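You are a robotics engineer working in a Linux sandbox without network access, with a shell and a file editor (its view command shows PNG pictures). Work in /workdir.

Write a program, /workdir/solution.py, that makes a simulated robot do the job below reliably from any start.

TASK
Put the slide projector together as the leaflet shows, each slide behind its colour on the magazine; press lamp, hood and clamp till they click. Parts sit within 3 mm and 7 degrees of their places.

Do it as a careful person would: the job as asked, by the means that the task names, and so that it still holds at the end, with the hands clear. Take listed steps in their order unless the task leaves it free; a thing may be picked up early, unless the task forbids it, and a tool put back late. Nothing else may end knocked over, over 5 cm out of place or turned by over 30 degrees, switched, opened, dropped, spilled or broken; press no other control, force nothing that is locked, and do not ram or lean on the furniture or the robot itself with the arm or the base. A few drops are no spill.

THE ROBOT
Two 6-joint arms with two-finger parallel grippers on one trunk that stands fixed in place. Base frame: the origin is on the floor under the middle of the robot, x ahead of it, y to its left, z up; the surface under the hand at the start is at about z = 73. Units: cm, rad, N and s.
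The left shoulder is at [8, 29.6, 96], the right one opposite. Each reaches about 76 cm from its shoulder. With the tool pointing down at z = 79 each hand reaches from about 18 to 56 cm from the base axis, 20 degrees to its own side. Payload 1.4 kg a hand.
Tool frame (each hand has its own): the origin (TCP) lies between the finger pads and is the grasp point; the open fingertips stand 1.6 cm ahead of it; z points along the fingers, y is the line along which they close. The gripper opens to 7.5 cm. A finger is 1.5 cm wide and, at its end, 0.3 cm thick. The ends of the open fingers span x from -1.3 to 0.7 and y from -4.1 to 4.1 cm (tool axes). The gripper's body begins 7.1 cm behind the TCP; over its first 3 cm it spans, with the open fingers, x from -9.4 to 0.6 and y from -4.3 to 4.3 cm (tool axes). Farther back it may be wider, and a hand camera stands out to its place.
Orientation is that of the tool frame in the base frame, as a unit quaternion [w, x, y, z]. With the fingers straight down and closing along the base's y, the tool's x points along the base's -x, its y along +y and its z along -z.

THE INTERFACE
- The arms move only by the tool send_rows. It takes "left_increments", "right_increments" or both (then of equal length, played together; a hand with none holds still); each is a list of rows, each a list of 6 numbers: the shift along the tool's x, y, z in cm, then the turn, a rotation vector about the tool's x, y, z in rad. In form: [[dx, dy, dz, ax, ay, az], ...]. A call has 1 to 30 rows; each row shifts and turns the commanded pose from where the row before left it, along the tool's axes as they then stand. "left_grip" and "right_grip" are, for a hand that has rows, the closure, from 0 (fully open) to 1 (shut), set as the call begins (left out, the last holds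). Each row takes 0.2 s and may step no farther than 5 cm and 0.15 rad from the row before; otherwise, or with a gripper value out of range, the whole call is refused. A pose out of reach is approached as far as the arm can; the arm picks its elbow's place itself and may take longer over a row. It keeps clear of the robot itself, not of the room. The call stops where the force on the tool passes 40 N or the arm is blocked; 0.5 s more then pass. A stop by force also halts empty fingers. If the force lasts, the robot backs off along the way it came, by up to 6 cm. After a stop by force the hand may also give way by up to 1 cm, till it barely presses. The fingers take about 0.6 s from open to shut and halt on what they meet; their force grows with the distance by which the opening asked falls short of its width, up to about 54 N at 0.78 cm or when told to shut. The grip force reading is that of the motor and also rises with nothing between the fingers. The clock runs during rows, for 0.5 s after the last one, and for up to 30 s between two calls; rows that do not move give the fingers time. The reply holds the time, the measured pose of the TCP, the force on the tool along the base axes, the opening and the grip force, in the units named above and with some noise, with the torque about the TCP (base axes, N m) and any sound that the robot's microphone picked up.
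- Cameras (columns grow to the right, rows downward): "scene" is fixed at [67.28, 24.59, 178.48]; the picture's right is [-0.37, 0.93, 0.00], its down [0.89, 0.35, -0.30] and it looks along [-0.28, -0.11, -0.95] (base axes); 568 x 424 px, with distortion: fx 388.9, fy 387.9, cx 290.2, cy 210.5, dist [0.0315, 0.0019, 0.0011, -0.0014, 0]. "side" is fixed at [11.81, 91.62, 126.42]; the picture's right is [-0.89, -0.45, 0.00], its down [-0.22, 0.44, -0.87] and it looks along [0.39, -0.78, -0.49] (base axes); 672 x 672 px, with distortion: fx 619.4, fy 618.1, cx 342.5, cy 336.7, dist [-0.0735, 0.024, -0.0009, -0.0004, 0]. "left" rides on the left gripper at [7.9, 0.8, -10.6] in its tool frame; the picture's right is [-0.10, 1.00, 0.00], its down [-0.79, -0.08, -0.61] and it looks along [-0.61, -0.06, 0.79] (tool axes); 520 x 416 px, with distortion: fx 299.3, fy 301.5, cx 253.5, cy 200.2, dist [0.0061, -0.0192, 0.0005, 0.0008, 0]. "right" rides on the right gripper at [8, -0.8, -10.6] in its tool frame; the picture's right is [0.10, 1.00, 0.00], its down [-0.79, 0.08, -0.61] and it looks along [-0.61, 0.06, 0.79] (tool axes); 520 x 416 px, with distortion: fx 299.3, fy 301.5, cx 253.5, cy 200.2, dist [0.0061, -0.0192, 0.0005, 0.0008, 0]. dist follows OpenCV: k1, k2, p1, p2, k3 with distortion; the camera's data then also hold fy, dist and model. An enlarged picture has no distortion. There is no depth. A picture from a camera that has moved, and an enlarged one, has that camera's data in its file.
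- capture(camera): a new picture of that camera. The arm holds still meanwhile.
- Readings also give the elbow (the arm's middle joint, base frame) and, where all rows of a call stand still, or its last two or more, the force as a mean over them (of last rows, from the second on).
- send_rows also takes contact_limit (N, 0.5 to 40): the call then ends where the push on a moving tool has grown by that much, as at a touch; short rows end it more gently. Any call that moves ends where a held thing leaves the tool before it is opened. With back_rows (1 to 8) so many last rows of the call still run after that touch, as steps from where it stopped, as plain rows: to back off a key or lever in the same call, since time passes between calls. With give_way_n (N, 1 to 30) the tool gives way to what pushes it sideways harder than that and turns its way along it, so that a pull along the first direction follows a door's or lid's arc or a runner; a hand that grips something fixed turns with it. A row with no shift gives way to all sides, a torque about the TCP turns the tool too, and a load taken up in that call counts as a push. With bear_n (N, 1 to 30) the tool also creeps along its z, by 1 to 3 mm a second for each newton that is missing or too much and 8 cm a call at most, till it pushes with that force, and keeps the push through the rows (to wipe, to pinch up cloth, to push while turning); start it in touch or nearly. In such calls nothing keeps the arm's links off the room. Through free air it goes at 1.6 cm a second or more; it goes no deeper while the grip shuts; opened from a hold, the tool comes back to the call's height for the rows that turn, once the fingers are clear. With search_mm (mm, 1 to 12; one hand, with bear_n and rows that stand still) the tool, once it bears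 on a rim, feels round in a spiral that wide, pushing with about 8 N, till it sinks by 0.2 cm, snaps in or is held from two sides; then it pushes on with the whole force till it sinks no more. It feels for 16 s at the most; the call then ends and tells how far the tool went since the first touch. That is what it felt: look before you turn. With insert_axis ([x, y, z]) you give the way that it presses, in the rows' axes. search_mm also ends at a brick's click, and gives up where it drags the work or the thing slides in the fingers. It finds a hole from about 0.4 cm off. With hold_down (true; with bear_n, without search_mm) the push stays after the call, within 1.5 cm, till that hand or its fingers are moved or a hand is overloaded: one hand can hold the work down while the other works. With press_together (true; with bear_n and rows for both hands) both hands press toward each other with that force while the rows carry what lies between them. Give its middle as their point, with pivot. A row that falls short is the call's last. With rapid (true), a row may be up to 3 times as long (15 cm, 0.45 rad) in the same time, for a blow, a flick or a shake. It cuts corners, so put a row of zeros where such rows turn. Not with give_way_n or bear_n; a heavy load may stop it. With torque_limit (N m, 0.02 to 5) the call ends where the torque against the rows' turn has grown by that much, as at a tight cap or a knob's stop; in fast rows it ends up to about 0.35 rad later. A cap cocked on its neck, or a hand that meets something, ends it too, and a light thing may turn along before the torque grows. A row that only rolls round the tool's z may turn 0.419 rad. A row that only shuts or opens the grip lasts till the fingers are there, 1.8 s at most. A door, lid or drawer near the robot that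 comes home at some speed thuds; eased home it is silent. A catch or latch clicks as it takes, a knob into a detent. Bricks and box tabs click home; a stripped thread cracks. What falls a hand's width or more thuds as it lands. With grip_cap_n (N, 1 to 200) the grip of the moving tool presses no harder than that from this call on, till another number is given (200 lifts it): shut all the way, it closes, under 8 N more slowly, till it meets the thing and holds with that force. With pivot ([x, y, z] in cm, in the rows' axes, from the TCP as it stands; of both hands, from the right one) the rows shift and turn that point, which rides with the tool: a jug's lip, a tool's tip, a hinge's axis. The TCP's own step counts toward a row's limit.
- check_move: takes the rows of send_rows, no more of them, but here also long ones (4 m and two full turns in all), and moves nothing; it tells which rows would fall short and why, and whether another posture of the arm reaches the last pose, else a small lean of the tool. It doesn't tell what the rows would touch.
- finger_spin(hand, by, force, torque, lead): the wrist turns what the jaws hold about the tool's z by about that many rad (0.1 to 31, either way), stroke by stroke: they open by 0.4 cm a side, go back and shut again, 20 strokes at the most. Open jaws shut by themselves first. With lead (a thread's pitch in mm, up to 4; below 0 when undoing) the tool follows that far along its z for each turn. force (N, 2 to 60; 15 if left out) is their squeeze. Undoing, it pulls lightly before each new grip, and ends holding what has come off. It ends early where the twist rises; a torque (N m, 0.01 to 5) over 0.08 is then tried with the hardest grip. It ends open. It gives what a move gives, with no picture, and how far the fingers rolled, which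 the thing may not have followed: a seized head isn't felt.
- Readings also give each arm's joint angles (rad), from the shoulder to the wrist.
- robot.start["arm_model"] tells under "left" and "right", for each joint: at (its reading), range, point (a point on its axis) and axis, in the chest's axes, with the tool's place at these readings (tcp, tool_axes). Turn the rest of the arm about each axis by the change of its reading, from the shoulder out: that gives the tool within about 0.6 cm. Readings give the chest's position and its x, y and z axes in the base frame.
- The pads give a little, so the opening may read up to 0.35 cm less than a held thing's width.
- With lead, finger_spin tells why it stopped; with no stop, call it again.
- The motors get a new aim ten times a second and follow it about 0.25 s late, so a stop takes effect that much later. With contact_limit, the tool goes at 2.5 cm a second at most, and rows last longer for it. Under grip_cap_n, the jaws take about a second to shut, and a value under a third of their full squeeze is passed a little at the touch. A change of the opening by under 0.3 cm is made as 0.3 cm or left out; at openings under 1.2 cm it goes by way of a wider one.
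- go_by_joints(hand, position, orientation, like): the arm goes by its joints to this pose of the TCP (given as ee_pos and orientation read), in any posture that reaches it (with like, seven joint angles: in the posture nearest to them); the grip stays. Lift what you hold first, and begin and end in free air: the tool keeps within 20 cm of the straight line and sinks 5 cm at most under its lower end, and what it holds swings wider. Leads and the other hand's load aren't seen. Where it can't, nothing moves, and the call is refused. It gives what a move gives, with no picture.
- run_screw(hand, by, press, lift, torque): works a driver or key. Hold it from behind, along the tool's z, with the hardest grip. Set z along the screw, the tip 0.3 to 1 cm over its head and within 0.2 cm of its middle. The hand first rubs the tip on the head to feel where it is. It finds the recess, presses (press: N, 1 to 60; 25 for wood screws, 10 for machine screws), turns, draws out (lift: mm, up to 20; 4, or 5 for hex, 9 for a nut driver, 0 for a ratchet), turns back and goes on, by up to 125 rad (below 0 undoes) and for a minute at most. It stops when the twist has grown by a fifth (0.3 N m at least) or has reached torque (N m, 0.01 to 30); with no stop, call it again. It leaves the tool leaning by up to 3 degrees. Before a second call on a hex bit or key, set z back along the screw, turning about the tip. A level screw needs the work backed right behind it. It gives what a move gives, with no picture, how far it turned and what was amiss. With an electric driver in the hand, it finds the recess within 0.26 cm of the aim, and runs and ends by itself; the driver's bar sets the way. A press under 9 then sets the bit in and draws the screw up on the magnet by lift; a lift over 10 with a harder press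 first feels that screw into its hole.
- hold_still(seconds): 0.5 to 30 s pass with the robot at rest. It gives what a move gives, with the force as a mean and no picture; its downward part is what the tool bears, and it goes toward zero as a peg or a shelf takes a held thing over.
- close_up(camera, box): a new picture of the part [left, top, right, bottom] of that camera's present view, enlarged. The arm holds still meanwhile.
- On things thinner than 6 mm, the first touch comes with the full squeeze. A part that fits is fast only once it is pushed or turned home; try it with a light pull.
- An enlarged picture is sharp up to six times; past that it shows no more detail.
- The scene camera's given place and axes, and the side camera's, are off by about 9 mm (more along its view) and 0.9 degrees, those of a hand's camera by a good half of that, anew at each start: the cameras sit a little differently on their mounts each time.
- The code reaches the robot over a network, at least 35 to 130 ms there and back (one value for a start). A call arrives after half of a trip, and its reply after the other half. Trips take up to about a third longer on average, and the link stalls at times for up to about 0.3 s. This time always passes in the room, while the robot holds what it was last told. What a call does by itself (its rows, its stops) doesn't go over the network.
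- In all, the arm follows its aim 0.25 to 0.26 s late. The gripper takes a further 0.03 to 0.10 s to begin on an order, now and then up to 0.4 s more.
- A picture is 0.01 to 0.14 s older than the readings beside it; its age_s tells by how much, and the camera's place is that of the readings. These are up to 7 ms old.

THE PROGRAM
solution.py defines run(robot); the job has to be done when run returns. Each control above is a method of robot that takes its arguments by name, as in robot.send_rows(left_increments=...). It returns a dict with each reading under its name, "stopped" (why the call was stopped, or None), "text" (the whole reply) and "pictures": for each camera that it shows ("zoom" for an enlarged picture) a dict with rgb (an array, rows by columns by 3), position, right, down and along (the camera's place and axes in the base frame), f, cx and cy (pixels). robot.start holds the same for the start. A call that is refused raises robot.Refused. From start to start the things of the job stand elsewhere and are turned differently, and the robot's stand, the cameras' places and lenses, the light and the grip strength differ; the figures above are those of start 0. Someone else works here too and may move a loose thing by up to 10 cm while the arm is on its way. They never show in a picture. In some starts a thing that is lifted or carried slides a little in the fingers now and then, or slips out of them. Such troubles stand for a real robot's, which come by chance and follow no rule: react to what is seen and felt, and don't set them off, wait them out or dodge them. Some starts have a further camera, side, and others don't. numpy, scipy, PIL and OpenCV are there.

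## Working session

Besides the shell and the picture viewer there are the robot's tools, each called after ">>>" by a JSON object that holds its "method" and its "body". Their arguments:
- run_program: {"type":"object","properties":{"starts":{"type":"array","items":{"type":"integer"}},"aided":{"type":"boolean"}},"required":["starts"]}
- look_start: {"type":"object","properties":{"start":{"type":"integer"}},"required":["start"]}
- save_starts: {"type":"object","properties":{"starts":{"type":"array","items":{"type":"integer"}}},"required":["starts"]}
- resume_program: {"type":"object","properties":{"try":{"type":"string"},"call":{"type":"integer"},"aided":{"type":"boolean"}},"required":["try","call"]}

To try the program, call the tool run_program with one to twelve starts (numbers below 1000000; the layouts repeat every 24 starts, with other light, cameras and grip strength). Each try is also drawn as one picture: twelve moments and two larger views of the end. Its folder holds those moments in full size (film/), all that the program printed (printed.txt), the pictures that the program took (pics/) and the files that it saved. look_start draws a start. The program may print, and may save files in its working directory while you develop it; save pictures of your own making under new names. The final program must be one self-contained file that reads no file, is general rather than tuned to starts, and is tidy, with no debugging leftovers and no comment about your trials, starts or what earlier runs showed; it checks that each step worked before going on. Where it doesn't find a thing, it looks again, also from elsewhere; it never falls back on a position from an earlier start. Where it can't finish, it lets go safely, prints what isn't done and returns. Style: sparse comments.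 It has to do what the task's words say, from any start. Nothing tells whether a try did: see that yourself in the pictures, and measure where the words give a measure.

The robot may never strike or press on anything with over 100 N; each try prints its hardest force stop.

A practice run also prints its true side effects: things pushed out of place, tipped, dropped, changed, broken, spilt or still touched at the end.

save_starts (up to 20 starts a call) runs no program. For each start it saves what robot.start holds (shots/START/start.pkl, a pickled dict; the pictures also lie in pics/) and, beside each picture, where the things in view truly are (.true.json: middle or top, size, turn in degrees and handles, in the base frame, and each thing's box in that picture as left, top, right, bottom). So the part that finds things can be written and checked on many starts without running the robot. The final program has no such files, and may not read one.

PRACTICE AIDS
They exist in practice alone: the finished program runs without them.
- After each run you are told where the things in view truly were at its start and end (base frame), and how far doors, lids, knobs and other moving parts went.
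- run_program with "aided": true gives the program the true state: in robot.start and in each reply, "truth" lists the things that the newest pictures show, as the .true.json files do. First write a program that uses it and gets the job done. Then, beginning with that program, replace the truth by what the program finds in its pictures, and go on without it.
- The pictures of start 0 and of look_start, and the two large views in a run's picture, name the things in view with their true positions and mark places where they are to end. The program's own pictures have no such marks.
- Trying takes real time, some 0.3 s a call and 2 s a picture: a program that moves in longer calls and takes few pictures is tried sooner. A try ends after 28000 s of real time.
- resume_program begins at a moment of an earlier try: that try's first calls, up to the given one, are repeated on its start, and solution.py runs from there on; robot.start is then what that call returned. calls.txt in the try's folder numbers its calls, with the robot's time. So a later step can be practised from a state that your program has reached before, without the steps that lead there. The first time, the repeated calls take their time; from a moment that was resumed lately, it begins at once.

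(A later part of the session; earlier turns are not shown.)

```bash
cd /workdir && cat src/job.py
```

```text
class Seat:
    """Where a part belongs on its holder, the heights over it at which to stop and look, and where to press it."""

    def __init__(self, holder, place, stops, catch=None):
        self.holder, self.pose, self.stops, self.catch = holder, shift(place), stops, catch


def plate_seat(slot_name):
    return Seat('projector', (SLOTS[slot_name][0], AXIS_Y, AXIS_Z), (2.5,))


SEATS = {
    'lamp': Seat('projector', (SOCKET_X, AXIS_Y, DECK), (1.9,), catch=(0, 0, 6.0)),
    'mirror': plate_seat('mirror'), 'condenser 1': plate_seat('rear'), 'condenser 2': plate_seat('front'), 'filter': plate_seat('filter'),
    'hood': Seat('projector', (HOOD_X, AXIS_Y, DECK), (6.6, 1.2), catch=(0, 0, 8.56)),
    'lens': Seat('projector', (CRADLE_X + LENS_OFFSET, AXIS_Y, AXIS_Z), (2.4,)),
    'clamp': Seat('projector', (CRADLE_X, AXIS_Y, 5.25), (2.6,), catch=(0, 0, 3.77)),
    'magazine': Seat('projector', (*WELL, DECK), (1.2,))}
UNDER_HOOD = list(SEATS)[:5]
GRIP, TRIES = 30, 16
SEARCH = [(0, 0), (0, 0), *circle(0.13, n=4)[[0, 2, 1, 3]], *circle(0.25, n=6)[[1, 4, 2, 5, 0, 3]]]


class Hands(Body):
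    """Takes parts, sets them in and presses them home."""

    def __init__(self, robot):
        super().__init__(robot)
        self.failed = []

    def post_witness(self, worker, point, poses):
        """Sets the other hand where its camera sees a point from the side; returns that arm if it could."""
        arm, world = self.other(worker), self.world
        busy = np.array([worker.skeleton(q) for q in [worker.q, *worker.solve(np.array(poses))[0]]])
        own = unit((point - apply(poses[-1], worker.mount[:3, 3])) * [1, 1, 0])
        scene = [(finger_model(round(worker.opening, 2)), poses[-1]), *world.scene([self.load(worker)])]
        targets = point + np.array(list(product((-1.5, 1.5), (-1.5, 1.5), (0, 1.5))))

        def cost(eye, T):
            if gap(arm.skeleton(arm.solve(T)[0]), busy) < 19:
                return np.inf
            return 3 * self.hidden(eye, targets, scene) + (unit((point - eye) * [1, 1, 0]) @ own) ** 2 + 0.5 * (apart(T, arm.pose)[0] > 12)

        T, least = self.vantage(arm, point, (28, 38, 50), (40, 55), cost)
        if self.sees(arm, point) and cost(arm.camera.pose[:3, 3], arm.pose) < least + 0.3:
            return arm
        if np.isfinite(least):
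            with suppress(NoWay):
                self.travel(arm, T, 7.5)
                return arm

    def approach(self, thing, plan):
        """Brings a hand over a thing and plans again on what it sees there, shunning grasps that have failed."""
        grasps = grasps_of(thing.kind)
        bias = np.zeros((2, len(grasps.poses)))
        for name, a, T in self.failed:
            bias[a] += 1.5 * (name == thing.name) * (np.abs(grasps.poses - T)[:, :3] < [0.4, 0.4, 0.4, 1.0]).all((1, 2))
        move = plan(bias)
        for _ in range(3):
            arm = self.arms[move.a] if np.isfinite(move.cost) else None
            if arm:
                bias[move.a, move.g] -= 0.5
                self.hover(thing, move)
            if not any(f.good or (f.fair and (n or thing.parent)) for n, f in enumerate(islice(self.views_of(thing), 2))):
                raise Lost(thing)
            move = plan(bias)
            if np.isfinite(move.cost) and self.arms[move.a] is arm:
                return move
            if not np.isfinite(move.cost) and not arm:
                break
        raise Trouble(f'there is no way to take the {thing.name}')

    def hover(self, thing, move):
        """Brings a hand to the top of its way down to a grasp; returns that way."""
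        arm, (T, opening) = self.arms[move.a], move.first.tool(move.a, move.g)
        way = self.clear_above(arm, raised(T, BACK_OFF * way_out(T)), opening)[::-1]
        self.failed.append((thing.name, move.a, move.first.grasps.poses[move.g]))
        distance, angle = apart(arm.pose, way[0])
        if distance > 2 or angle > 0.15:
            self.travel(arm, way[0], max(opening, 4.0))
        self.failed.pop()
        return way

    def close_on(self, thing, move, force):
        """Goes down on a thing and shuts the fingers; returns the tool's pose in the thing's frame."""
        arm, station = self.arms[move.a], move.first
        (T, opening), width = station.tool(move.a, move.g), station.grasps.widths[move.g]
        way, skew, before = way_out(T), station.skews[station.best[move.a, move.g]], thing.pose
        down = self.hover(thing, move)
        self.failed.append((thing.name, move.a, station.grasps.poses[move.g]))
        self.move(arm, [*down, raised(T, 2.8 * way)], steady=True, opening=opening)
        result = self.inspect(arm, thing)
        if result.count > 60 and result.support < 0.25:
            raise Lost(thing)
        change = thing.pose @ inv(before)
        if thing.kind in ROUND:
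            change = shift(thing.centre) @ frame(Rot.align_vectors(*[P[:3, :3] @ ROUND[thing.kind] for P in (thing.pose, before)])[0].as_matrix()) @ shift(-apply(before, thing.model.centre))
        if apart(change @ T, T)[0] > 1.2:
            raise Shifted(f'the {thing.name} has moved')
        T = change @ T
        self.move(arm, [raised(T, 2.2 * way), T], 0.4, steady=True)
        if apart(arm.pose, T)[0] > 0.22:
            self.move(arm, [T], steady=True)
        if apart(arm.pose, T)[0] > 0.45:
            raise Trouble(f'the fingers met something at the {thing.name}')
        if (apply(T, HULL)[:, 2] - self.world.level(T[:3, 3])).min() < 0.15:
            self.feel(arm, raised(T, -0.3 * EZ))
        self.grip(arm, 0, grip_cap_n=force)
        for _ in range(3):
            if skew and arm.opening > width + 0.1:
                self.grip(arm, min(arm.opening + 0.6, 7.5))
                self.grip(arm, 0)
        if not -0.5 < arm.opening - width < (1.5 if skew else 0.3) or arm.opening < 0.5 * width:
            self.grip(arm, min(max(opening, arm.opening + 0.6), 7.5))
            raise Trouble(f'the fingers did not close on the {thing.name}')
        self.failed.pop()
        off = inv(arm.pose) @ T
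        return station.grasps.poses[move.g] @ inv(shift(off[0, 3], 0, off[2, 3]) @ turn(EY, rotvec(off)[1]))

    def pick(self, thing, move):
        """Takes and lifts a part; tells whether it lies square in the fingers."""
        arm, skew = self.arms[move.a], move.first.skews[move.first.best[move.a, move.g]]
        grasp = self.close_on(thing, move, GRIP)
        pose, excess = arm.pose @ inv(grasp), max(arm.opening + 0.05 - move.first.grasps.widths[move.g], 0)
        tips, rest = apply(arm.pose, [0, 0, 0.7]), np.clip(excess / 2.2, 0, abs(skew))
        pose = shift(tips) @ turn(EZ, -np.sign(skew) * rest) @ shift(-tips) @ pose
        cov = both(arm.pose) @ spread([0.1, 0.03, 0.1], [1.2, 2, 1.2]) @ both(arm.pose).T + spread([0.3, 0.3, 0.1], [2, 2, 2 + 30 * rest]) * bool(skew)
        self.world.put(thing.name, pose, carry(tips, pose[:3, 3]) @ cov @ carry(tips, pose[:3, 3]).T, arm)
        arm.width = arm.opening
        self.move(arm, [raised(arm.pose, 2.2 * EZ)], 0.8)
        self.move(arm, self.clear_above(arm, arm.pose, arm.opening))
        return excess < 0.3

    def set_in(self, arm, thing, move, slack):
        """Lowers a held part into a station under the eye of both cameras, feeling about if it meets a rim."""
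        world, station, holder = self.world, move.second, move.second.holder
        pose = station.poses[station.best[move.a, move.g]]
        relative = inv(holder.pose) @ pose if holder else pose
        target = lambda: holder.pose @ relative if holder else relative
        tool = lambda height, aside=(0, 0): raised(target(), [*aside, height]) @ inv(thing.local)
        height = lambda: thing.pose[2, 3] - target()[2, 3]
        stage = self.clear_above(arm, tool(station.stops[0] + 1), arm.opening)
        self.travel(arm, stage[-1])
        witness = self.post_witness(arm, apply(target(), thing.model.centre) + station.stops[-1] * EZ, stage[::-1] + [tool(0)])

        def watch():
            since = world.looks
            for eye in (arm, witness) if witness else (arm,):
                self.inspect(eye, thing, (thing.centre + apply(target(), thing.model.centre)) / 2)
            if holder and max(t.seen for t in (holder, *world.riders(holder.parent or holder))) <= since:
                raise Trouble(f'the {holder.name} is not where it was')
            if clearance(tool(0), hand_at(arm.opening), ROOM - 0.4, world.scene([thing]))[0] < 0 or arm.solve(tool(0))[1] < 0:
                raise Shifted(f'the {thing.name} has slid in the fingers')

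        def sink(rim, floor, aside):
            step = np.clip(yielding(arm, 4.0)[1], 0.9, 1.5)
            while True:
                self.feel(arm, tool(max(rim - step, floor - 0.5), aside))
                if floor + slack < height() > rim - step + 0.4:
                    self.bear(arm, tool(height(), aside), 5.0)
                if height() < floor + slack or height() > rim - 0.25:
                    return height() < floor + slack
                rim = height()

        watch()
        self.move(arm, self.clear_above(arm, tool(station.stops[0] + 1), arm.opening)[::-1], 2.0)
        for stop, floor in zip(station.stops, [*station.stops[1:], 0]):
            for aside in SEARCH if holder else SEARCH[:1]:
                self.move(arm, [raised(arm.pose, max(stop - height(), 0) * EZ), tool(stop, aside)], 0.8, steady=True)
                watch()
                for _ in range(3):
                    if np.linalg.norm((thing.pose @ inv(thing.local) - tool(stop, aside))[:2, 3]) > (0.09 if holder else 0.3):
                        self.move(arm, [tool(stop, aside)], steady=True)
                if sink(stop - 0.5, floor, aside) or not holder:
                    break
            else:
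                raise Misfit(f'the {thing.name} does not go in')
        return target()

    def open_and_leave(self, arm, thing=None, holder=None):
        self.relax(arm)
        self.grip(arm, min(arm.opening + 0.1 + 2 * DROP_GAP, 7.5))
        if thing:
            lever = carry(thing.centre, thing.pose[:3, 3])
            self.world.hand_over(thing, holder, lever @ spread(0.1, 2) @ lever.T)
        T = raised(arm.pose, BACK_OFF * way_out(arm.pose))
        self.feel(arm, raised(arm.pose, 1.8 * way_out(arm.pose)))
        self.move(arm, self.clear_above(arm, T, arm.opening))

    def press(self, thing, catch):
        """Presses a part home with shut fingertips, harder and harder; tells whether it clicked."""
        point = lambda: apply(thing.pose, catch)
        tips, choices = np.array([(x, y, 1.5) for x in (-0.5, 0.7) for y in (-0.3, 0.3)]), []
        for arm, tilt, roll in product(self.arms, np.radians(np.arange(0, 53, 7.5)), np.radians(np.arange(-105, 106, 15))):
            R = leaning(self.heading(arm, point()), tilt) @ rot(EZ, roll)
            depth = tips @ R[2]
            tip = R @ np.average(tips, 0, np.exp(-(depth - depth.min()) / 0.15))
            choices.append((arm, frame(R, -np.array([*tip[:2], depth.min()])), 2 * tilt + 0.01 * gap(arm.pose[:3, 3], point())))
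        cost = np.array([ease(arm, raised(T, point())[None], 3)[0] + extra for arm, T, extra in choices])
        cost[clearance(np.array([raised(T, point() + 0.3 * EZ) for _, T, _ in choices]), hand_at(0), ROOM, self.world.scene([thing])) <= 0] = np.inf
        if not np.isfinite(cost.min()):
            raise Trouble(f'there is no way to press the {thing.name}')
        arm, T, _ = choices[cost.argmin()]
        tool, clicks = lambda height: raised(T, point() + height * EZ), self.clicks
        self.travel(arm, self.clear_above(arm, tool(2), 3.0)[-1], 3.0)
        self.inspect(arm, thing)
        self.move(arm, [tool(2), tool(0.6)], steady=True, opening=0)
        self.inspect(arm, thing)
        self.move(arm, [tool(0.5)], steady=True)
        with suppress(Trouble):
            self.feel(arm, tool(-0.4))
            for force in range(6, 45, 4):
                if self.clicks == clicks and arm.force[2] < 32:
                    self.send(arm, paced([arm.aim, pushing(arm, tool(arm.pose[2, 3] - tool(0)[2, 3]), force)], 0.6))
        self.relax(arm)
        self.move(arm, [tool(1.5), *self.clear_above(arm, tool(3), 3.0)], opening=3.0)
        return self.clicks > clicks

    def withdraw(self, arm):
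        """Takes a hand up and out of whatever it is near."""
        with suppress(Trouble):
            if self.room(arm, [arm.pose], arm.opening)[0] < SAFE:
                way = 2.5 * EZ if self.load(arm) else BACK_OFF * way_out(arm.pose)
                self.relax(arm)
                self.move(arm, self.clear_above(arm, arm.true(within_reach(arm, raised(arm.pose, way))), arm.opening), 0.8)


class Job(Hands):
    """Works through the leaflet's steps, checking each."""

    def __init__(self, robot):
        super().__init__(robot)
        self.seats, self.done, self.clicked = dict(SEATS), [], set()
        self.pulls, self.firm = 0, True

    def survey(self):
        self.world.take_stock(self.overview(), self.done)

    def locate(self, name):
        world = self.world
        if name not in world.things:
            self.survey()
        if name not in world.things and not self.search(name, world.last_seen.get(name, np.array([50, 0, TOP]))):
            raise Stuck(f'the {name} is nowhere to be seen')
        return world[name]

    def goal(self, thing):
        seat = self.seats[thing.name]
        holder = self.world[seat.holder]
        poses = [holder.pose @ seat.pose @ S for S in ALIKE[thing.kind]]
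        if thing.kind in ('mirror', 'filter', *LABELS):
            extra = [0.5 * (S[0, 0] < 0) + 3 * (S[2, 2] < 0.5) * (thing.pose[2, 2] > 0.9) for S in ALIKE[thing.kind]]
        else:
            extra = [0.1 * apart(T, thing.pose)[1] for T in poses]
        return Station(thing.kind, poses, DROP_GAP, extra, holder, seat.stops)

    def bring_near(self):
        """Pulls the projector by its gate to where the hands can work on it."""
        world, projector = self.world, self.world['projector']
        step = plan_pull(world, self.done) if self.pulls < 4 else None
        if step is None or not np.isfinite(plan_haul(world, step, 0).cost):
            return
        self.pulls += 1
        end = projector.pose[:3, 3] + step
        move = self.approach(projector, lambda bias: plan_haul(world, step, bias))
        if np.linalg.norm(projector.pose[:3, 3] + step - end) > 1:
            return
        arm = self.arms[move.a]
        self.close_on(projector, move, 50)
        start = arm.pose
        with suppress(Trouble):
            self.send(arm, paced([arm.aim, arm.reading(raised(start, step + 0.8 * unit(step)))], 0.6))
        projector.local = raised(projector.pose, (arm.pose - start)[:3, 3] * [1, 1, 0])
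        world.filter.loosen(projector, spread([0.6, 0.6, 0], [0, 0, 4]))
        self.open_and_leave(arm)
        if sum(f.good for f in islice(self.views_of(projector), 2)) < 2:
            self.survey()

    def deliver(self, thing):
        """Takes a held part to its seat, or to a rest from which it can be taken better."""
        arm, seat, goal = thing.parent, self.seats[thing.name], self.goal(thing)
        self.inspect(arm, thing)
        move = plan_place(self.world, thing, goal, self.firm)
        if not np.isfinite(move.cost):
            raise Stuck(f'there is no way to put the {thing.name} down')
        clicks = self.clicks
        pose = self.set_in(arm, thing, move, 0.7 if seat.catch and move.second is goal else 0.3)
        self.open_and_leave(arm, thing, move.second.holder)
        if move.second.holder:
            lever = carry(apply(pose, thing.model.centre), pose[:3, 3])
            self.world.put(thing.name, pose, lever @ spread([0.06, 0.06, 0.2 if seat.catch else 0.06], 1.5) @ lever.T, move.second.holder)
        if self.clicks > clicks and move.second is goal:
            self.clicked.add(thing.name)

    def misfit(self, thing):
        """How far a part is from its seat: sideways and upward in cm, and in angle."""
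        seat = self.seats[thing.name]
        goal = self.world[seat.holder].pose @ seat.pose
        off = thing.centre - apply(goal, thing.model.centre)
        angle = min(apart(thing.pose, goal @ S)[1] for S in ALIKE[thing.kind])
        if thing.kind in ROUND:
            angle = np.arccos(np.clip((thing.pose[:3, :3] @ ROUND[thing.kind]) @ goal[:3, :3] @ ROUND[thing.kind], -1, 1))
        return np.array([np.linalg.norm(off[:2]), off[2], np.degrees(angle)])

    def in_seat(self, thing, proud):
        """Looks at a part until two views show it in its seat, or all the views there are have been tried."""
        within = lambda: (self.misfit(thing) < [0.3, 0.3 + proud, 7]).all()
        if self.misfit(thing)[0] > 1.0:
            return False
        fits = []
        for result in self.views_of(thing):
            fits.append(result)
            if sum(f.fair for f in fits) >= 2 - (len(fits) > 2) and within():
                return True
        if not any(f.fair for f in fits):
            raise Lost(thing)
        return within()

    def secure(self, thing):
        """Tells whether a part sits as it should, pressing it home if it has a catch."""
        catch = self.seats[thing.name].catch
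        if catch and thing.name not in self.clicked:
            if not self.in_seat(thing, 0.6):
                return False
            if not any(self.press(thing, catch) for _ in range(2)):
                return False
            self.clicked.add(thing.name)
        return self.in_seat(thing, 0)

    def advance(self, name):
        """One step toward seating a part; true once it has been seen in its seat."""
        thing = self.locate(name)
        if not isinstance(thing.parent, Arm):
            if self.secure(thing):
                return True
            self.bring_near()
            thing = self.locate(name)
            move = self.approach(thing, lambda bias: plan_pick(self.world, thing, self.goal(thing), bias))
            self.clicked.discard(name)
            self.firm = self.pick(thing, move)
        self.deliver(thing)
        return False

    def fit_part(self, name):
        for _ in range(TRIES):
            try:
                if self.advance(name):
                    return self.done.append(name)
            except Trouble as trouble:
                print(trouble)
                self.recover(trouble)
        raise Stuck(f'the {name} could not be fitted')

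    def recover(self, trouble):
        for arm in self.arms:
            self.withdraw(arm)
        if isinstance(trouble, Lost) and trouble.thing.name != 'projector':
            self.world.forget(trouble.thing)
        elif isinstance(trouble, (Misfit, NoWay)) and any(map(self.load, self.arms)):
            self.firm = False
        elif not isinstance(trouble, Shifted):
            with suppress(Trouble):
                self.survey()

    def read_labels(self):
        """Gives each slide the slot behind the label of its colour."""
        magazine, costs = self.world['magazine'], np.zeros((len(SLIDE_SLOTS), len(LABELS)))
        spots = lambda xs, z: apply(magazine.pose, [[(x + d, -2.85, z + d) for d in (-0.2, 0, 0.2)] for x in xs])
        expected = np.array([SHADES[PAINTS[c]] - SHADES[PAINTS['beige']] for c in LABELS])
        eyes, read = [], np.zeros(len(SLIDE_SLOTS), bool)
        for _ in range(4):
            labels, scene = spots(SLIDE_SLOTS, 1.6), self.world.scene()
            cost = lambda eye, T: 4 * (unit(eye - labels[3, 1]) @ magazine.pose[:3, 1]) + 4 * self.hidden(eye, labels[:, 1], scene) + sum(gap(eye, e) < 10 for e in eyes)
            T, least, arm = min(((*self.vantage(arm, labels[3, 1], (22, 32, 45), (35, 50, 60), cost), arm) for arm in self.arms), key=lambda choice: choice[1])
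            if not np.isfinite(least):
                break
            self.travel(arm, T, 7.5)
            view = self.look(arm, labels[3, 1], 8)
            eyes.append(view.eye)
            if self.world.observe(view, arm.camera, magazine).good:
                colour = lambda P: np.median(shades(sample(view.rgb, view.project(P))), -2)
                seen = colour(spots(SLIDE_SLOTS, 1.6)) - colour(apply(magazine.pose, [(x, -2.85, 1.6) for x in SLIDE_SLOTS[1:] - 0.75]))
                clear = np.array([not self.hidden(view.eye, P, self.world.scene(hands=True)) for P in spots(SLIDE_SLOTS, 1.6)])
                costs += clear[:, None] * np.linalg.norm((seen[:, None] - expected) * [0.5, 1, 1], axis=2)
                read |= clear
            slots, colours = linear_sum_assignment(costs)
            if read.all() and (colours == costs.argmin(1)).all():
                break
        if read.sum() < len(read) - 1:
            raise Stuck('the labels cannot be read')
        self.seats |= {LABELS[c]: Seat('magazine', (SLIDE_SLOTS[k], 0, 2.875), (2.7,)) for k, c in zip(slots, colours)}

    def assemble(self):
        self.locate('projector')
        for arm in self.arms:
            with suppress(Trouble):
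                self.get_bearings(arm)
        for name in SEATS:
            self.fit_part(name)
        self.read_labels()
        for name in list(self.seats)[len(SEATS):]:
            self.fit_part(name)
        for name in list(self.seats)[len(UNDER_HOOD):]:
            self.done.remove(name)
            self.fit_part(name)

    def finish(self):
        """Puts down whatever is still held and takes the hands away."""
        for arm in self.arms:
            if thing := self.load(arm):
                with suppress(Trouble):
                    move = plan_rest(self.world, thing)
                    if np.isfinite(move.cost):
                        self.set_in(arm, thing, move, 0.3)
                with suppress(Trouble):
                    drop = apply(thing.pose, thing.model.points)[:, 2].min() - self.world.level(thing.centre)
                    self.move(arm, [raised(arm.pose, -max(drop, 0.1) * EZ)], 0.5, contact_limit=8)
                with suppress(Trouble):
                    self.open_and_leave(arm, thing)
            self.withdraw(arm)
            with suppress(Trouble):
                self.park(arm)


def run(robot):
    job = Job(robot)
    try:
        job.assemble()
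    except (Stuck, Trouble) as reason:
        print(reason)
    finally:
        job.finish()
        left = [name for name in (*SEATS, *LABELS) if name not in job.done]
        print('Not done: ' + ', '.join(left) if left else 'The projector is put together.')
```

```bash
cd /workdir && cat src/act.py
```

```text
SIGHT = np.radians(29)
SAFE, CEILING = 1.4, TOP + 10.5
STICK = np.array([3.5, 6, -8, 4, 2.5, 2.5]) / 1000
STIFFNESS = np.array([80, 80, 80, 20, 10, 10]) * 100.0


class Trouble(Exception):
    """A step went otherwise than planned."""


class NoWay(Trouble):
    """An arm cannot get to a pose."""


class Misfit(Trouble):
    """A part does not go in as it is held."""


class Shifted(Trouble):
    """A part has been seen elsewhere than the plan took it to be."""


class Lost(Trouble):
    def __init__(self, thing):
        super().__init__(f'the {thing.name} is not where it was')
        self.thing = thing


class Stuck(Exception):
    """The job cannot go on."""


def between(A, B, share):
    return frame(A[:3, :3] @ rot(rotvec(A[:3, :3].T @ B[:3, :3]), share), A[:3, 3] + share * (B[:3, 3] - A[:3, 3]))


def apart(A, B):
    d = difference(A, B)
    return np.linalg.norm(d[:3]), np.linalg.norm(d[3:])


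def paced(poses, speed):
    """Evenly spaced poses along a chain, closer at both ends."""
    lengths = np.array([max(d, 28 * a) for d, a in map(apart, poses, poses[1:])]) + 1e-6
    marks, total = np.concatenate([[0], np.cumsum(lengths)]), lengths.sum()
    out, at = [], 0.0
    while at < total - 1e-9:
        at = min(at + min(speed, 0.8 + 0.5 * at, 0.5 + 0.4 * (total - at)), total)
        k = min(np.searchsorted(marks, at), len(lengths)) - 1
        out.append(between(poses[k], poses[k + 1], (at - marks[k]) / lengths[k]))
    return out


def shaken(arm, aims, sizes):
    """Aims with a slight wobble that keeps the joints from sticking."""
    phase = np.pi / 2 * (np.arange(len(aims))[:, None] + [0.5, 1.5, 1.5, 1.5, 0.5, 0.5])
    wobble = np.sign(np.sin(phase)) * STICK * np.reshape(sizes, (-1, 1))
    return [arm.kin.forward(q) for q in arm.kin.solve(np.array(aims))[0] + wobble]


def yielding(arm, force):
    """How far the soft joints give under a downward force at the tool."""
    axes, points, _ = arm.axes(arm.q)
    lever = np.cross(axes, arm.read[:3, 3] - points)[:, 2]
    return -force * lever / STIFFNESS, force * lever @ (lever / STIFFNESS)


def pushing(arm, T, force):
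    """The aim that makes a tool held up at a pose push straight down."""
    return arm.kin.forward(arm.kin.solve(arm.reading(T))[0] + yielding(arm, force)[0])


def leaning(yaw, tilt=0.0):
    """Fingers pointing down, then leant toward a heading, with the camera behind them."""
    return rot(EZ, yaw) @ rot(EY, -tilt) @ DOWN


def aimed(arm, point, yaw, zenith, distance):
    R = leaning(yaw, zenith - SIGHT)
    return frame(R, point - R @ (arm.mount[:3, 3] + distance * np.array([-np.sin(SIGHT), 0, np.cos(SIGHT)])))


def within_reach(arm, T):
    for _ in range(4):
        q, spare, _ = arm.solve(T)
        if spare < 0.5:
            T = raised(T, (0.55 - spare) * 1.2 * unit(arm.kin.base - apply(T, arm.kin.wrist)) * [1, 1, 0])
    return np.clip(arm.solve(T)[0], arm.kin.range[:, 0] + 0.03, arm.kin.range[:, 1] - 0.03)


def gap(A, B):
    return np.linalg.norm(A.reshape(-1, 1, 3) - B.reshape(-1, 3), axis=-1).min()


class Body:
    """Moves the arms clear of all that is known, and looks through the cameras."""

    def __init__(self, robot):
        self.robot, self.world = robot, World(robot.start)
        self.arms, self.clicks = self.world.arms, 0

    def call(self, name, **arguments):
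        try:
            reply = getattr(self.robot, name)(**arguments)
        except self.robot.Refused as refusal:
            raise Trouble(f'a move was refused: {refusal}') from refusal
        for arm in self.arms:
            self.world.follow(arm, arm.take(reply))
        self.clicks += bool(re.search(r'heard:.*(snap|click)', reply['text']))
        return reply

    def send(self, arm, aims, opening=None, **options):
        """Commands poses, one a row, and keeps track of the last."""
        if opening is not None:
            options[arm.side + '_grip'] = float(np.clip(1 - opening / 7.5, 0, 1))
        for k in range(0, len(aims), 30):
            chain = [arm.aim, *aims[k:k + 30]]
            rows = [[*S[:3, 3].tolist(), *rotvec(S).tolist()] for S in (inv(A) @ B for A, B in zip(chain, chain[1:]))]
            stopped = self.call('send_rows', **{arm.side + '_increments': rows}, **options)['stopped']
            arm.aim = chain[-1]
            if stopped:
                arm.aim, arm.rests = arm.read, 0
            if (load := self.load(arm)) and opening is None and arm.opening < 0.6 * arm.width:
                self.world.forget(load)
                raise Trouble(f'the {load.name} slipped out of the fingers')
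            if stopped:
                raise Trouble(f'the {arm.side} arm was stopped: {stopped}')

    def grip(self, arm, opening, **options):
        self.send(arm, [arm.aim] * 2, opening, **options)

    def move(self, arm, poses, speed=1.5, steady=False, **options):
        """Moves through free air; a steady move ends in a dying wobble, which brings the tool much nearer."""
        aims = paced([arm.aim, *map(arm.reading, poses)], speed)
        if steady:
            aims += shaken(arm, aims[-1:] * 13, [*np.linspace(1.9, 0.7, 12), 0])
        self.send(arm, aims, **options)
        if steady and (arm.rests < 2 or apart(arm.aim, arm.read)[0] < 0.6):
            arm.rests += 1
            arm.aim = between(arm.aim, arm.read, max(1 / arm.rests, 0.3))
        elif apart(arm.aim, arm.read)[0] > 1.6:
            self.relax(arm)
            raise Trouble(f'the {arm.side} arm was held up')

    def feel(self, arm, T):
        """Moves slowly, wobbling, toward a pose that may lie beyond a touch."""
        aims = paced([arm.aim, arm.reading(T)], 0.18)
        self.send(arm, shaken(arm, aims + aims[-1:] * 4, [1.1] * len(aims) + [1.1, 1.1, 0.8, 0]))

    def bear(self, arm, T, force):
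        """Pushes straight down, wobbling, so that a bevel can draw a part in."""
        aims = paced([arm.aim, pushing(arm, T, force)], 0.3)
        self.send(arm, shaken(arm, aims + aims[-1:] * 8, [1.3] * (len(aims) + 6) + [0.8, 0]))

    def relax(self, arm):
        self.send(arm, paced([arm.aim, arm.read], 1.5))

    def load(self, arm):
        return next((t for t in self.world.things.values() if t.parent is arm), None)

    def outline(self, arm, opening):
        """Points on a hand and its load, with the room that each needs."""
        load, points, room = self.load(arm), hand_at(opening), np.minimum(ROOM, 0.7)
        skin = apply(load.local, load.model.skin(0.8)) if load else np.zeros((0, 3))
        return np.vstack([points, skin]), np.concatenate([room, np.zeros(len(skin))])

    def room(self, arm, poses, opening):
        return clearance(np.array(poses), *self.outline(arm, opening), self.world.scene([self.load(arm)]), NEAR)

    def clear_above(self, arm, T, opening):
        """Poses from T up to where there is room enough to travel."""
        poses = [arm.true(within_reach(arm, raised(T, h * EZ))) if h else T for h in np.arange(0, 17, 1.5)]
        low = np.array([apply(P, self.outline(arm, opening)[0])[:, 2].min() for P in poses])
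        return poses[:np.argmax(np.minimum(self.room(arm, poses, opening), SAFE + 0.2) + 0.1 * np.minimum(low, CEILING)) + 1]

    def route(self, arm, end, opening):
        """Joint angles along the lowest arch to a pose that leaves room all the way."""
        q0, q1 = arm.q, arm.solve(end)[0]
        count = int(max(np.abs(q1 - q0).max() / 0.08, apart(arm.pose, end)[0] / 2)) + 2
        line = [arm.true(q) for q in np.linspace(q0, q1, count)]
        low, high = sorted((line[0][2, 3], line[-1][2, 3]))
        ends, best = self.room(arm, [line[0], line[-1]], opening), None
        for level in (low, high, *(high + np.array([2, 4, 7, 10, 14, 20]))):
            heights = lambda T: np.arange(T[2, 3], level, 1.5)
            poses = [(line[0], z) for z in heights(line[0])] + [(T, max(T[2, 3], level)) for T in line] + [(line[-1], z) for z in heights(line[-1])[::-1]]
            way = [within_reach(arm, raised(T, (z - T[2, 3]) * EZ)) for T, z in poses]
            room = self.room(arm, [arm.true(q) for q in way], opening)
            short = (np.minimum(SAFE, np.minimum(*[e + 0.3 * np.arange(len(way))[::s] for e, s in zip(ends - 0.25, (1, -1))])) - room).max()
            if best is None or short < best[0]:
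                best = short, way
            if short <= 0:
                break
        if best[0] > SAFE - 0.3:
            raise NoWay(f'the {arm.side} arm has no free way')
        return best[1]

    def other(self, arm):
        return self.arms[arm is self.arms[0]]

    def travel(self, arm, end, opening=None):
        width = arm.opening if opening is None else opening
        way, other = self.route(arm, end, max(width, arm.opening)), self.other(arm)
        if gap(np.array([arm.skeleton(q) for q in way[::2] + way[-1:]]), other.skeleton(other.q)) < 16:
            self.park(other)
        self.move(arm, [*map(arm.true, way[1:-1]), end], 2.5 if self.load(arm) else 3.9, opening=opening)

    def park(self, arm):
        side = np.sign(arm.kin.base[1])
        T = frame(leaning(0), [42, 33 * side, 90]) if self.load(arm) else frame(leaning(1.3 * side), [13, 56 * side, 102])
        if apart(arm.pose, T)[0] > 6:
            self.move(arm, [arm.true(q) for q in self.route(arm, T, arm.opening)[1:]], 3.9)

    def picture(self, arm, box):
        picture = self.robot.close_up(camera=arm.side, box=[int(v) for v in box])['pictures']['zoom']
        self.world.follow(arm, pose_of(picture) @ inv(arm.mount))
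        return View(picture, arm.camera.pose)

    def look(self, arm, point, radius):
        """A picture by a hand's camera that takes in a ball about a point."""
        lens, Q = arm.lens, apply(inv(arm.camera.pose), point)
        half = lens['size'] / 2 * np.clip(2 * radius * lens['f'] / Q[2] / lens['size'][1], 0.2, 0.8)
        middle = np.clip(Q[:2] / Q[2] * lens['f'] + [lens['cx'], lens['cy']], half, lens['size'] * [1, 0.81] - half)
        return self.picture(arm, [*(middle - half), *(middle + half)])

    def sees(self, arm, point):
        Q = apply(inv(arm.camera.pose), point)
        return 8 < Q[2] < 70 and abs(Q[0]) < 0.65 * Q[2] and -0.45 < Q[1] / Q[2] < 0.35

    def vantage(self, arm, point, distances, zeniths, extra):
        """The handiest pose from which a hand's camera sees a point, and its cost."""
        yaws = self.heading(arm, point) + np.radians(np.arange(-90, 91, 15))
        T = np.array([aimed(arm, point, *way) for way in product(yaws, np.radians(zeniths), distances)])
        cost = ease(arm, T, 0) + 0.01 * np.linalg.norm(T[:, :3, 3] - arm.pose[:3, 3], axis=1)
        k = np.flatnonzero(np.isfinite(cost))
        if len(k):
            cost[k] += np.where(self.room(arm, T[k], 7.5) > SAFE, [extra(apply(P, arm.mount[:3, 3]), P) for P in T[k]], np.inf)
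        return T[cost.argmin()], cost.min()

    def heading(self, arm, point):
        x, y = (point - arm.kin.base)[:2]
        return np.arctan2(y, x)

    def overview(self):
        """The whole table in one sharp picture from the camera overhead."""
        for arm in self.arms:
            self.park(arm)
        wide = self.robot.capture(camera='scene')['pictures']['scene']
        view = View(wide, self.world.overhead.pose)
        table = np.array([[x, y, TOP + 1] for x in np.arange(24, 86, 2.0) for y in np.arange(-58, 72, 2.0)])
        uv = view.project(table)
        uv = uv[view.holds(uv, 0)]
        size = (view.size * view.f / np.median(view.depth(table)) / 9.5).astype(int)
        spaced = lambda values, k: np.clip(np.linspace(values.min(), values.max() - size[k], int(np.ptp(values) / (size[k] - 3)) + 1), 0, view.size[k] - size[k]).astype(int)
        corners = [(x, y) for y in spaced(uv[:, 1], 1) for x in spaced(uv[(uv[:, 1] >= y) & (uv[:, 1] <= y + size[1]), 0], 0)]
        tiles = [self.robot.close_up(camera='scene', box=[*map(int, c), *map(int, c + size)])['pictures']['zoom'] for c in corners]
        return Survey(View(stitch(wide, tiles), view.pose))

    def find_fingers(self, arm):
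        """Learns how the camera sits on the hand from the open fingers."""
        world, view = self.world, self.picture(arm, np.tile(arm.lens['size'], 2) * [0.25, 0.31, 0.73, 0.79])
        result = fit(view, finger_model(round(arm.opening, 2)), arm.pose, 2 * world.filter.doubt(world.seen_from(arm.camera, arm)) + BLUR)
        if result.support > 0.45:
            world.absorb(view, arm.camera, arm, result)
        return result.support > 0.45

    def get_bearings(self, arm):
        """Learns the errors of an arm from views of the projector and of the tray on its side."""
        world, known = self.world, self.find_fingers(arm)
        trays = sorted((t for t in world.things.values() if 'tray' in t.name), key=lambda t: np.linalg.norm(t.centre - arm.kin.base))
        for thing, swing in [(world['projector'], 0), (world['projector'], 60), *[(tray, -45) for tray in trays[:1]]]:
            wish = self.heading(arm, thing.centre) - np.sign(arm.kin.base[1]) * np.radians(swing)
            T, cost = self.vantage(arm, thing.centre, [33], (30, 40, 50), lambda eye, T: 2 * abs(wrap(np.arctan2(-T[1, 0], -T[0, 0]) - wish)))
            if np.isfinite(cost):
                self.travel(arm, T)
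                known = known or self.find_fingers(arm)
                world.observe(self.look(arm, thing.centre, 16), arm.camera)

    def inspect(self, arm, thing, point=None):
        view = self.look(arm, thing.centre if point is None else point, min(thing.model.radius, 11) + 3.5)
        return self.world.observe(view, arm.camera, thing)

    def hidden(self, eye, targets, scene):
        return (cast(eye, unit(targets - eye), scene)[0] < np.linalg.norm(targets - eye, axis=1) - 0.7).mean()

    def views_of(self, thing):
        """Fits of a thing, first from where the hands are, then from other sides."""
        eyes = []
        for arm in sorted(self.arms, key=lambda arm: np.linalg.norm(arm.pose[:3, 3] - thing.centre)):
            if self.sees(arm, thing.centre):
                eyes.append(arm.camera.pose[:3, 3])
                yield self.inspect(arm, thing)
        for _ in range(3):
            targets, scene = apply(thing.pose, thing.model.skin(2.0)), self.world.scene([thing])
            cost = lambda eye, T: 3 * self.hidden(eye, targets, scene) + sum(max(unit(eye - thing.centre) @ unit(e - thing.centre), 0) ** 6 for e in eyes)
            choices = [(*self.vantage(arm, thing.centre, (22, 32, 45), (20, 35, 50), cost), arm) for arm in self.arms if not self.load(arm)]
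            T, least, arm = min(choices, key=lambda choice: choice[1])
            if np.isfinite(least):
                self.travel(arm, T, 7.5)
                eyes.append(arm.camera.pose[:3, 3])
                yield self.inspect(arm, thing)

    def search(self, name, hint):
        """Looks for a thing with the hands' cameras, beginning near a hint."""
        spots = [np.array([x, y, TOP]) for x in (34, 50, 66) for y in range(-40, 61, 20)]
        for point in [np.array([*hint[:2], TOP])] * 2 + sorted(spots, key=lambda P: np.linalg.norm(P - hint)):
            fresh = lambda eye, T: 2 * (gap(eye, np.array([arm.camera.pose[:3, 3] for arm in self.arms])) < 15)
            T, cost, arm = min(((*self.vantage(arm, point, (30, 38), (10, 25, 40), fresh), arm) for arm in self.arms), key=lambda choice: choice[1])
            if np.isfinite(cost):
                self.travel(arm, T, 7.5)
                view = self.look(arm, point, 16)
                self.world.observe(view, arm.camera)
                survey = Survey(view)
                for model, pose in self.world.scene(hands=True):
                    if not any(model is MODELS[tray] for tray in ('optics tray', 'slide tray')):
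                        survey.take(model, pose, 0 if model is MODELS['projector'] else -1)
                if self.world.discover(survey, arm.camera, name, 0.45):
                    return True
        return False
```

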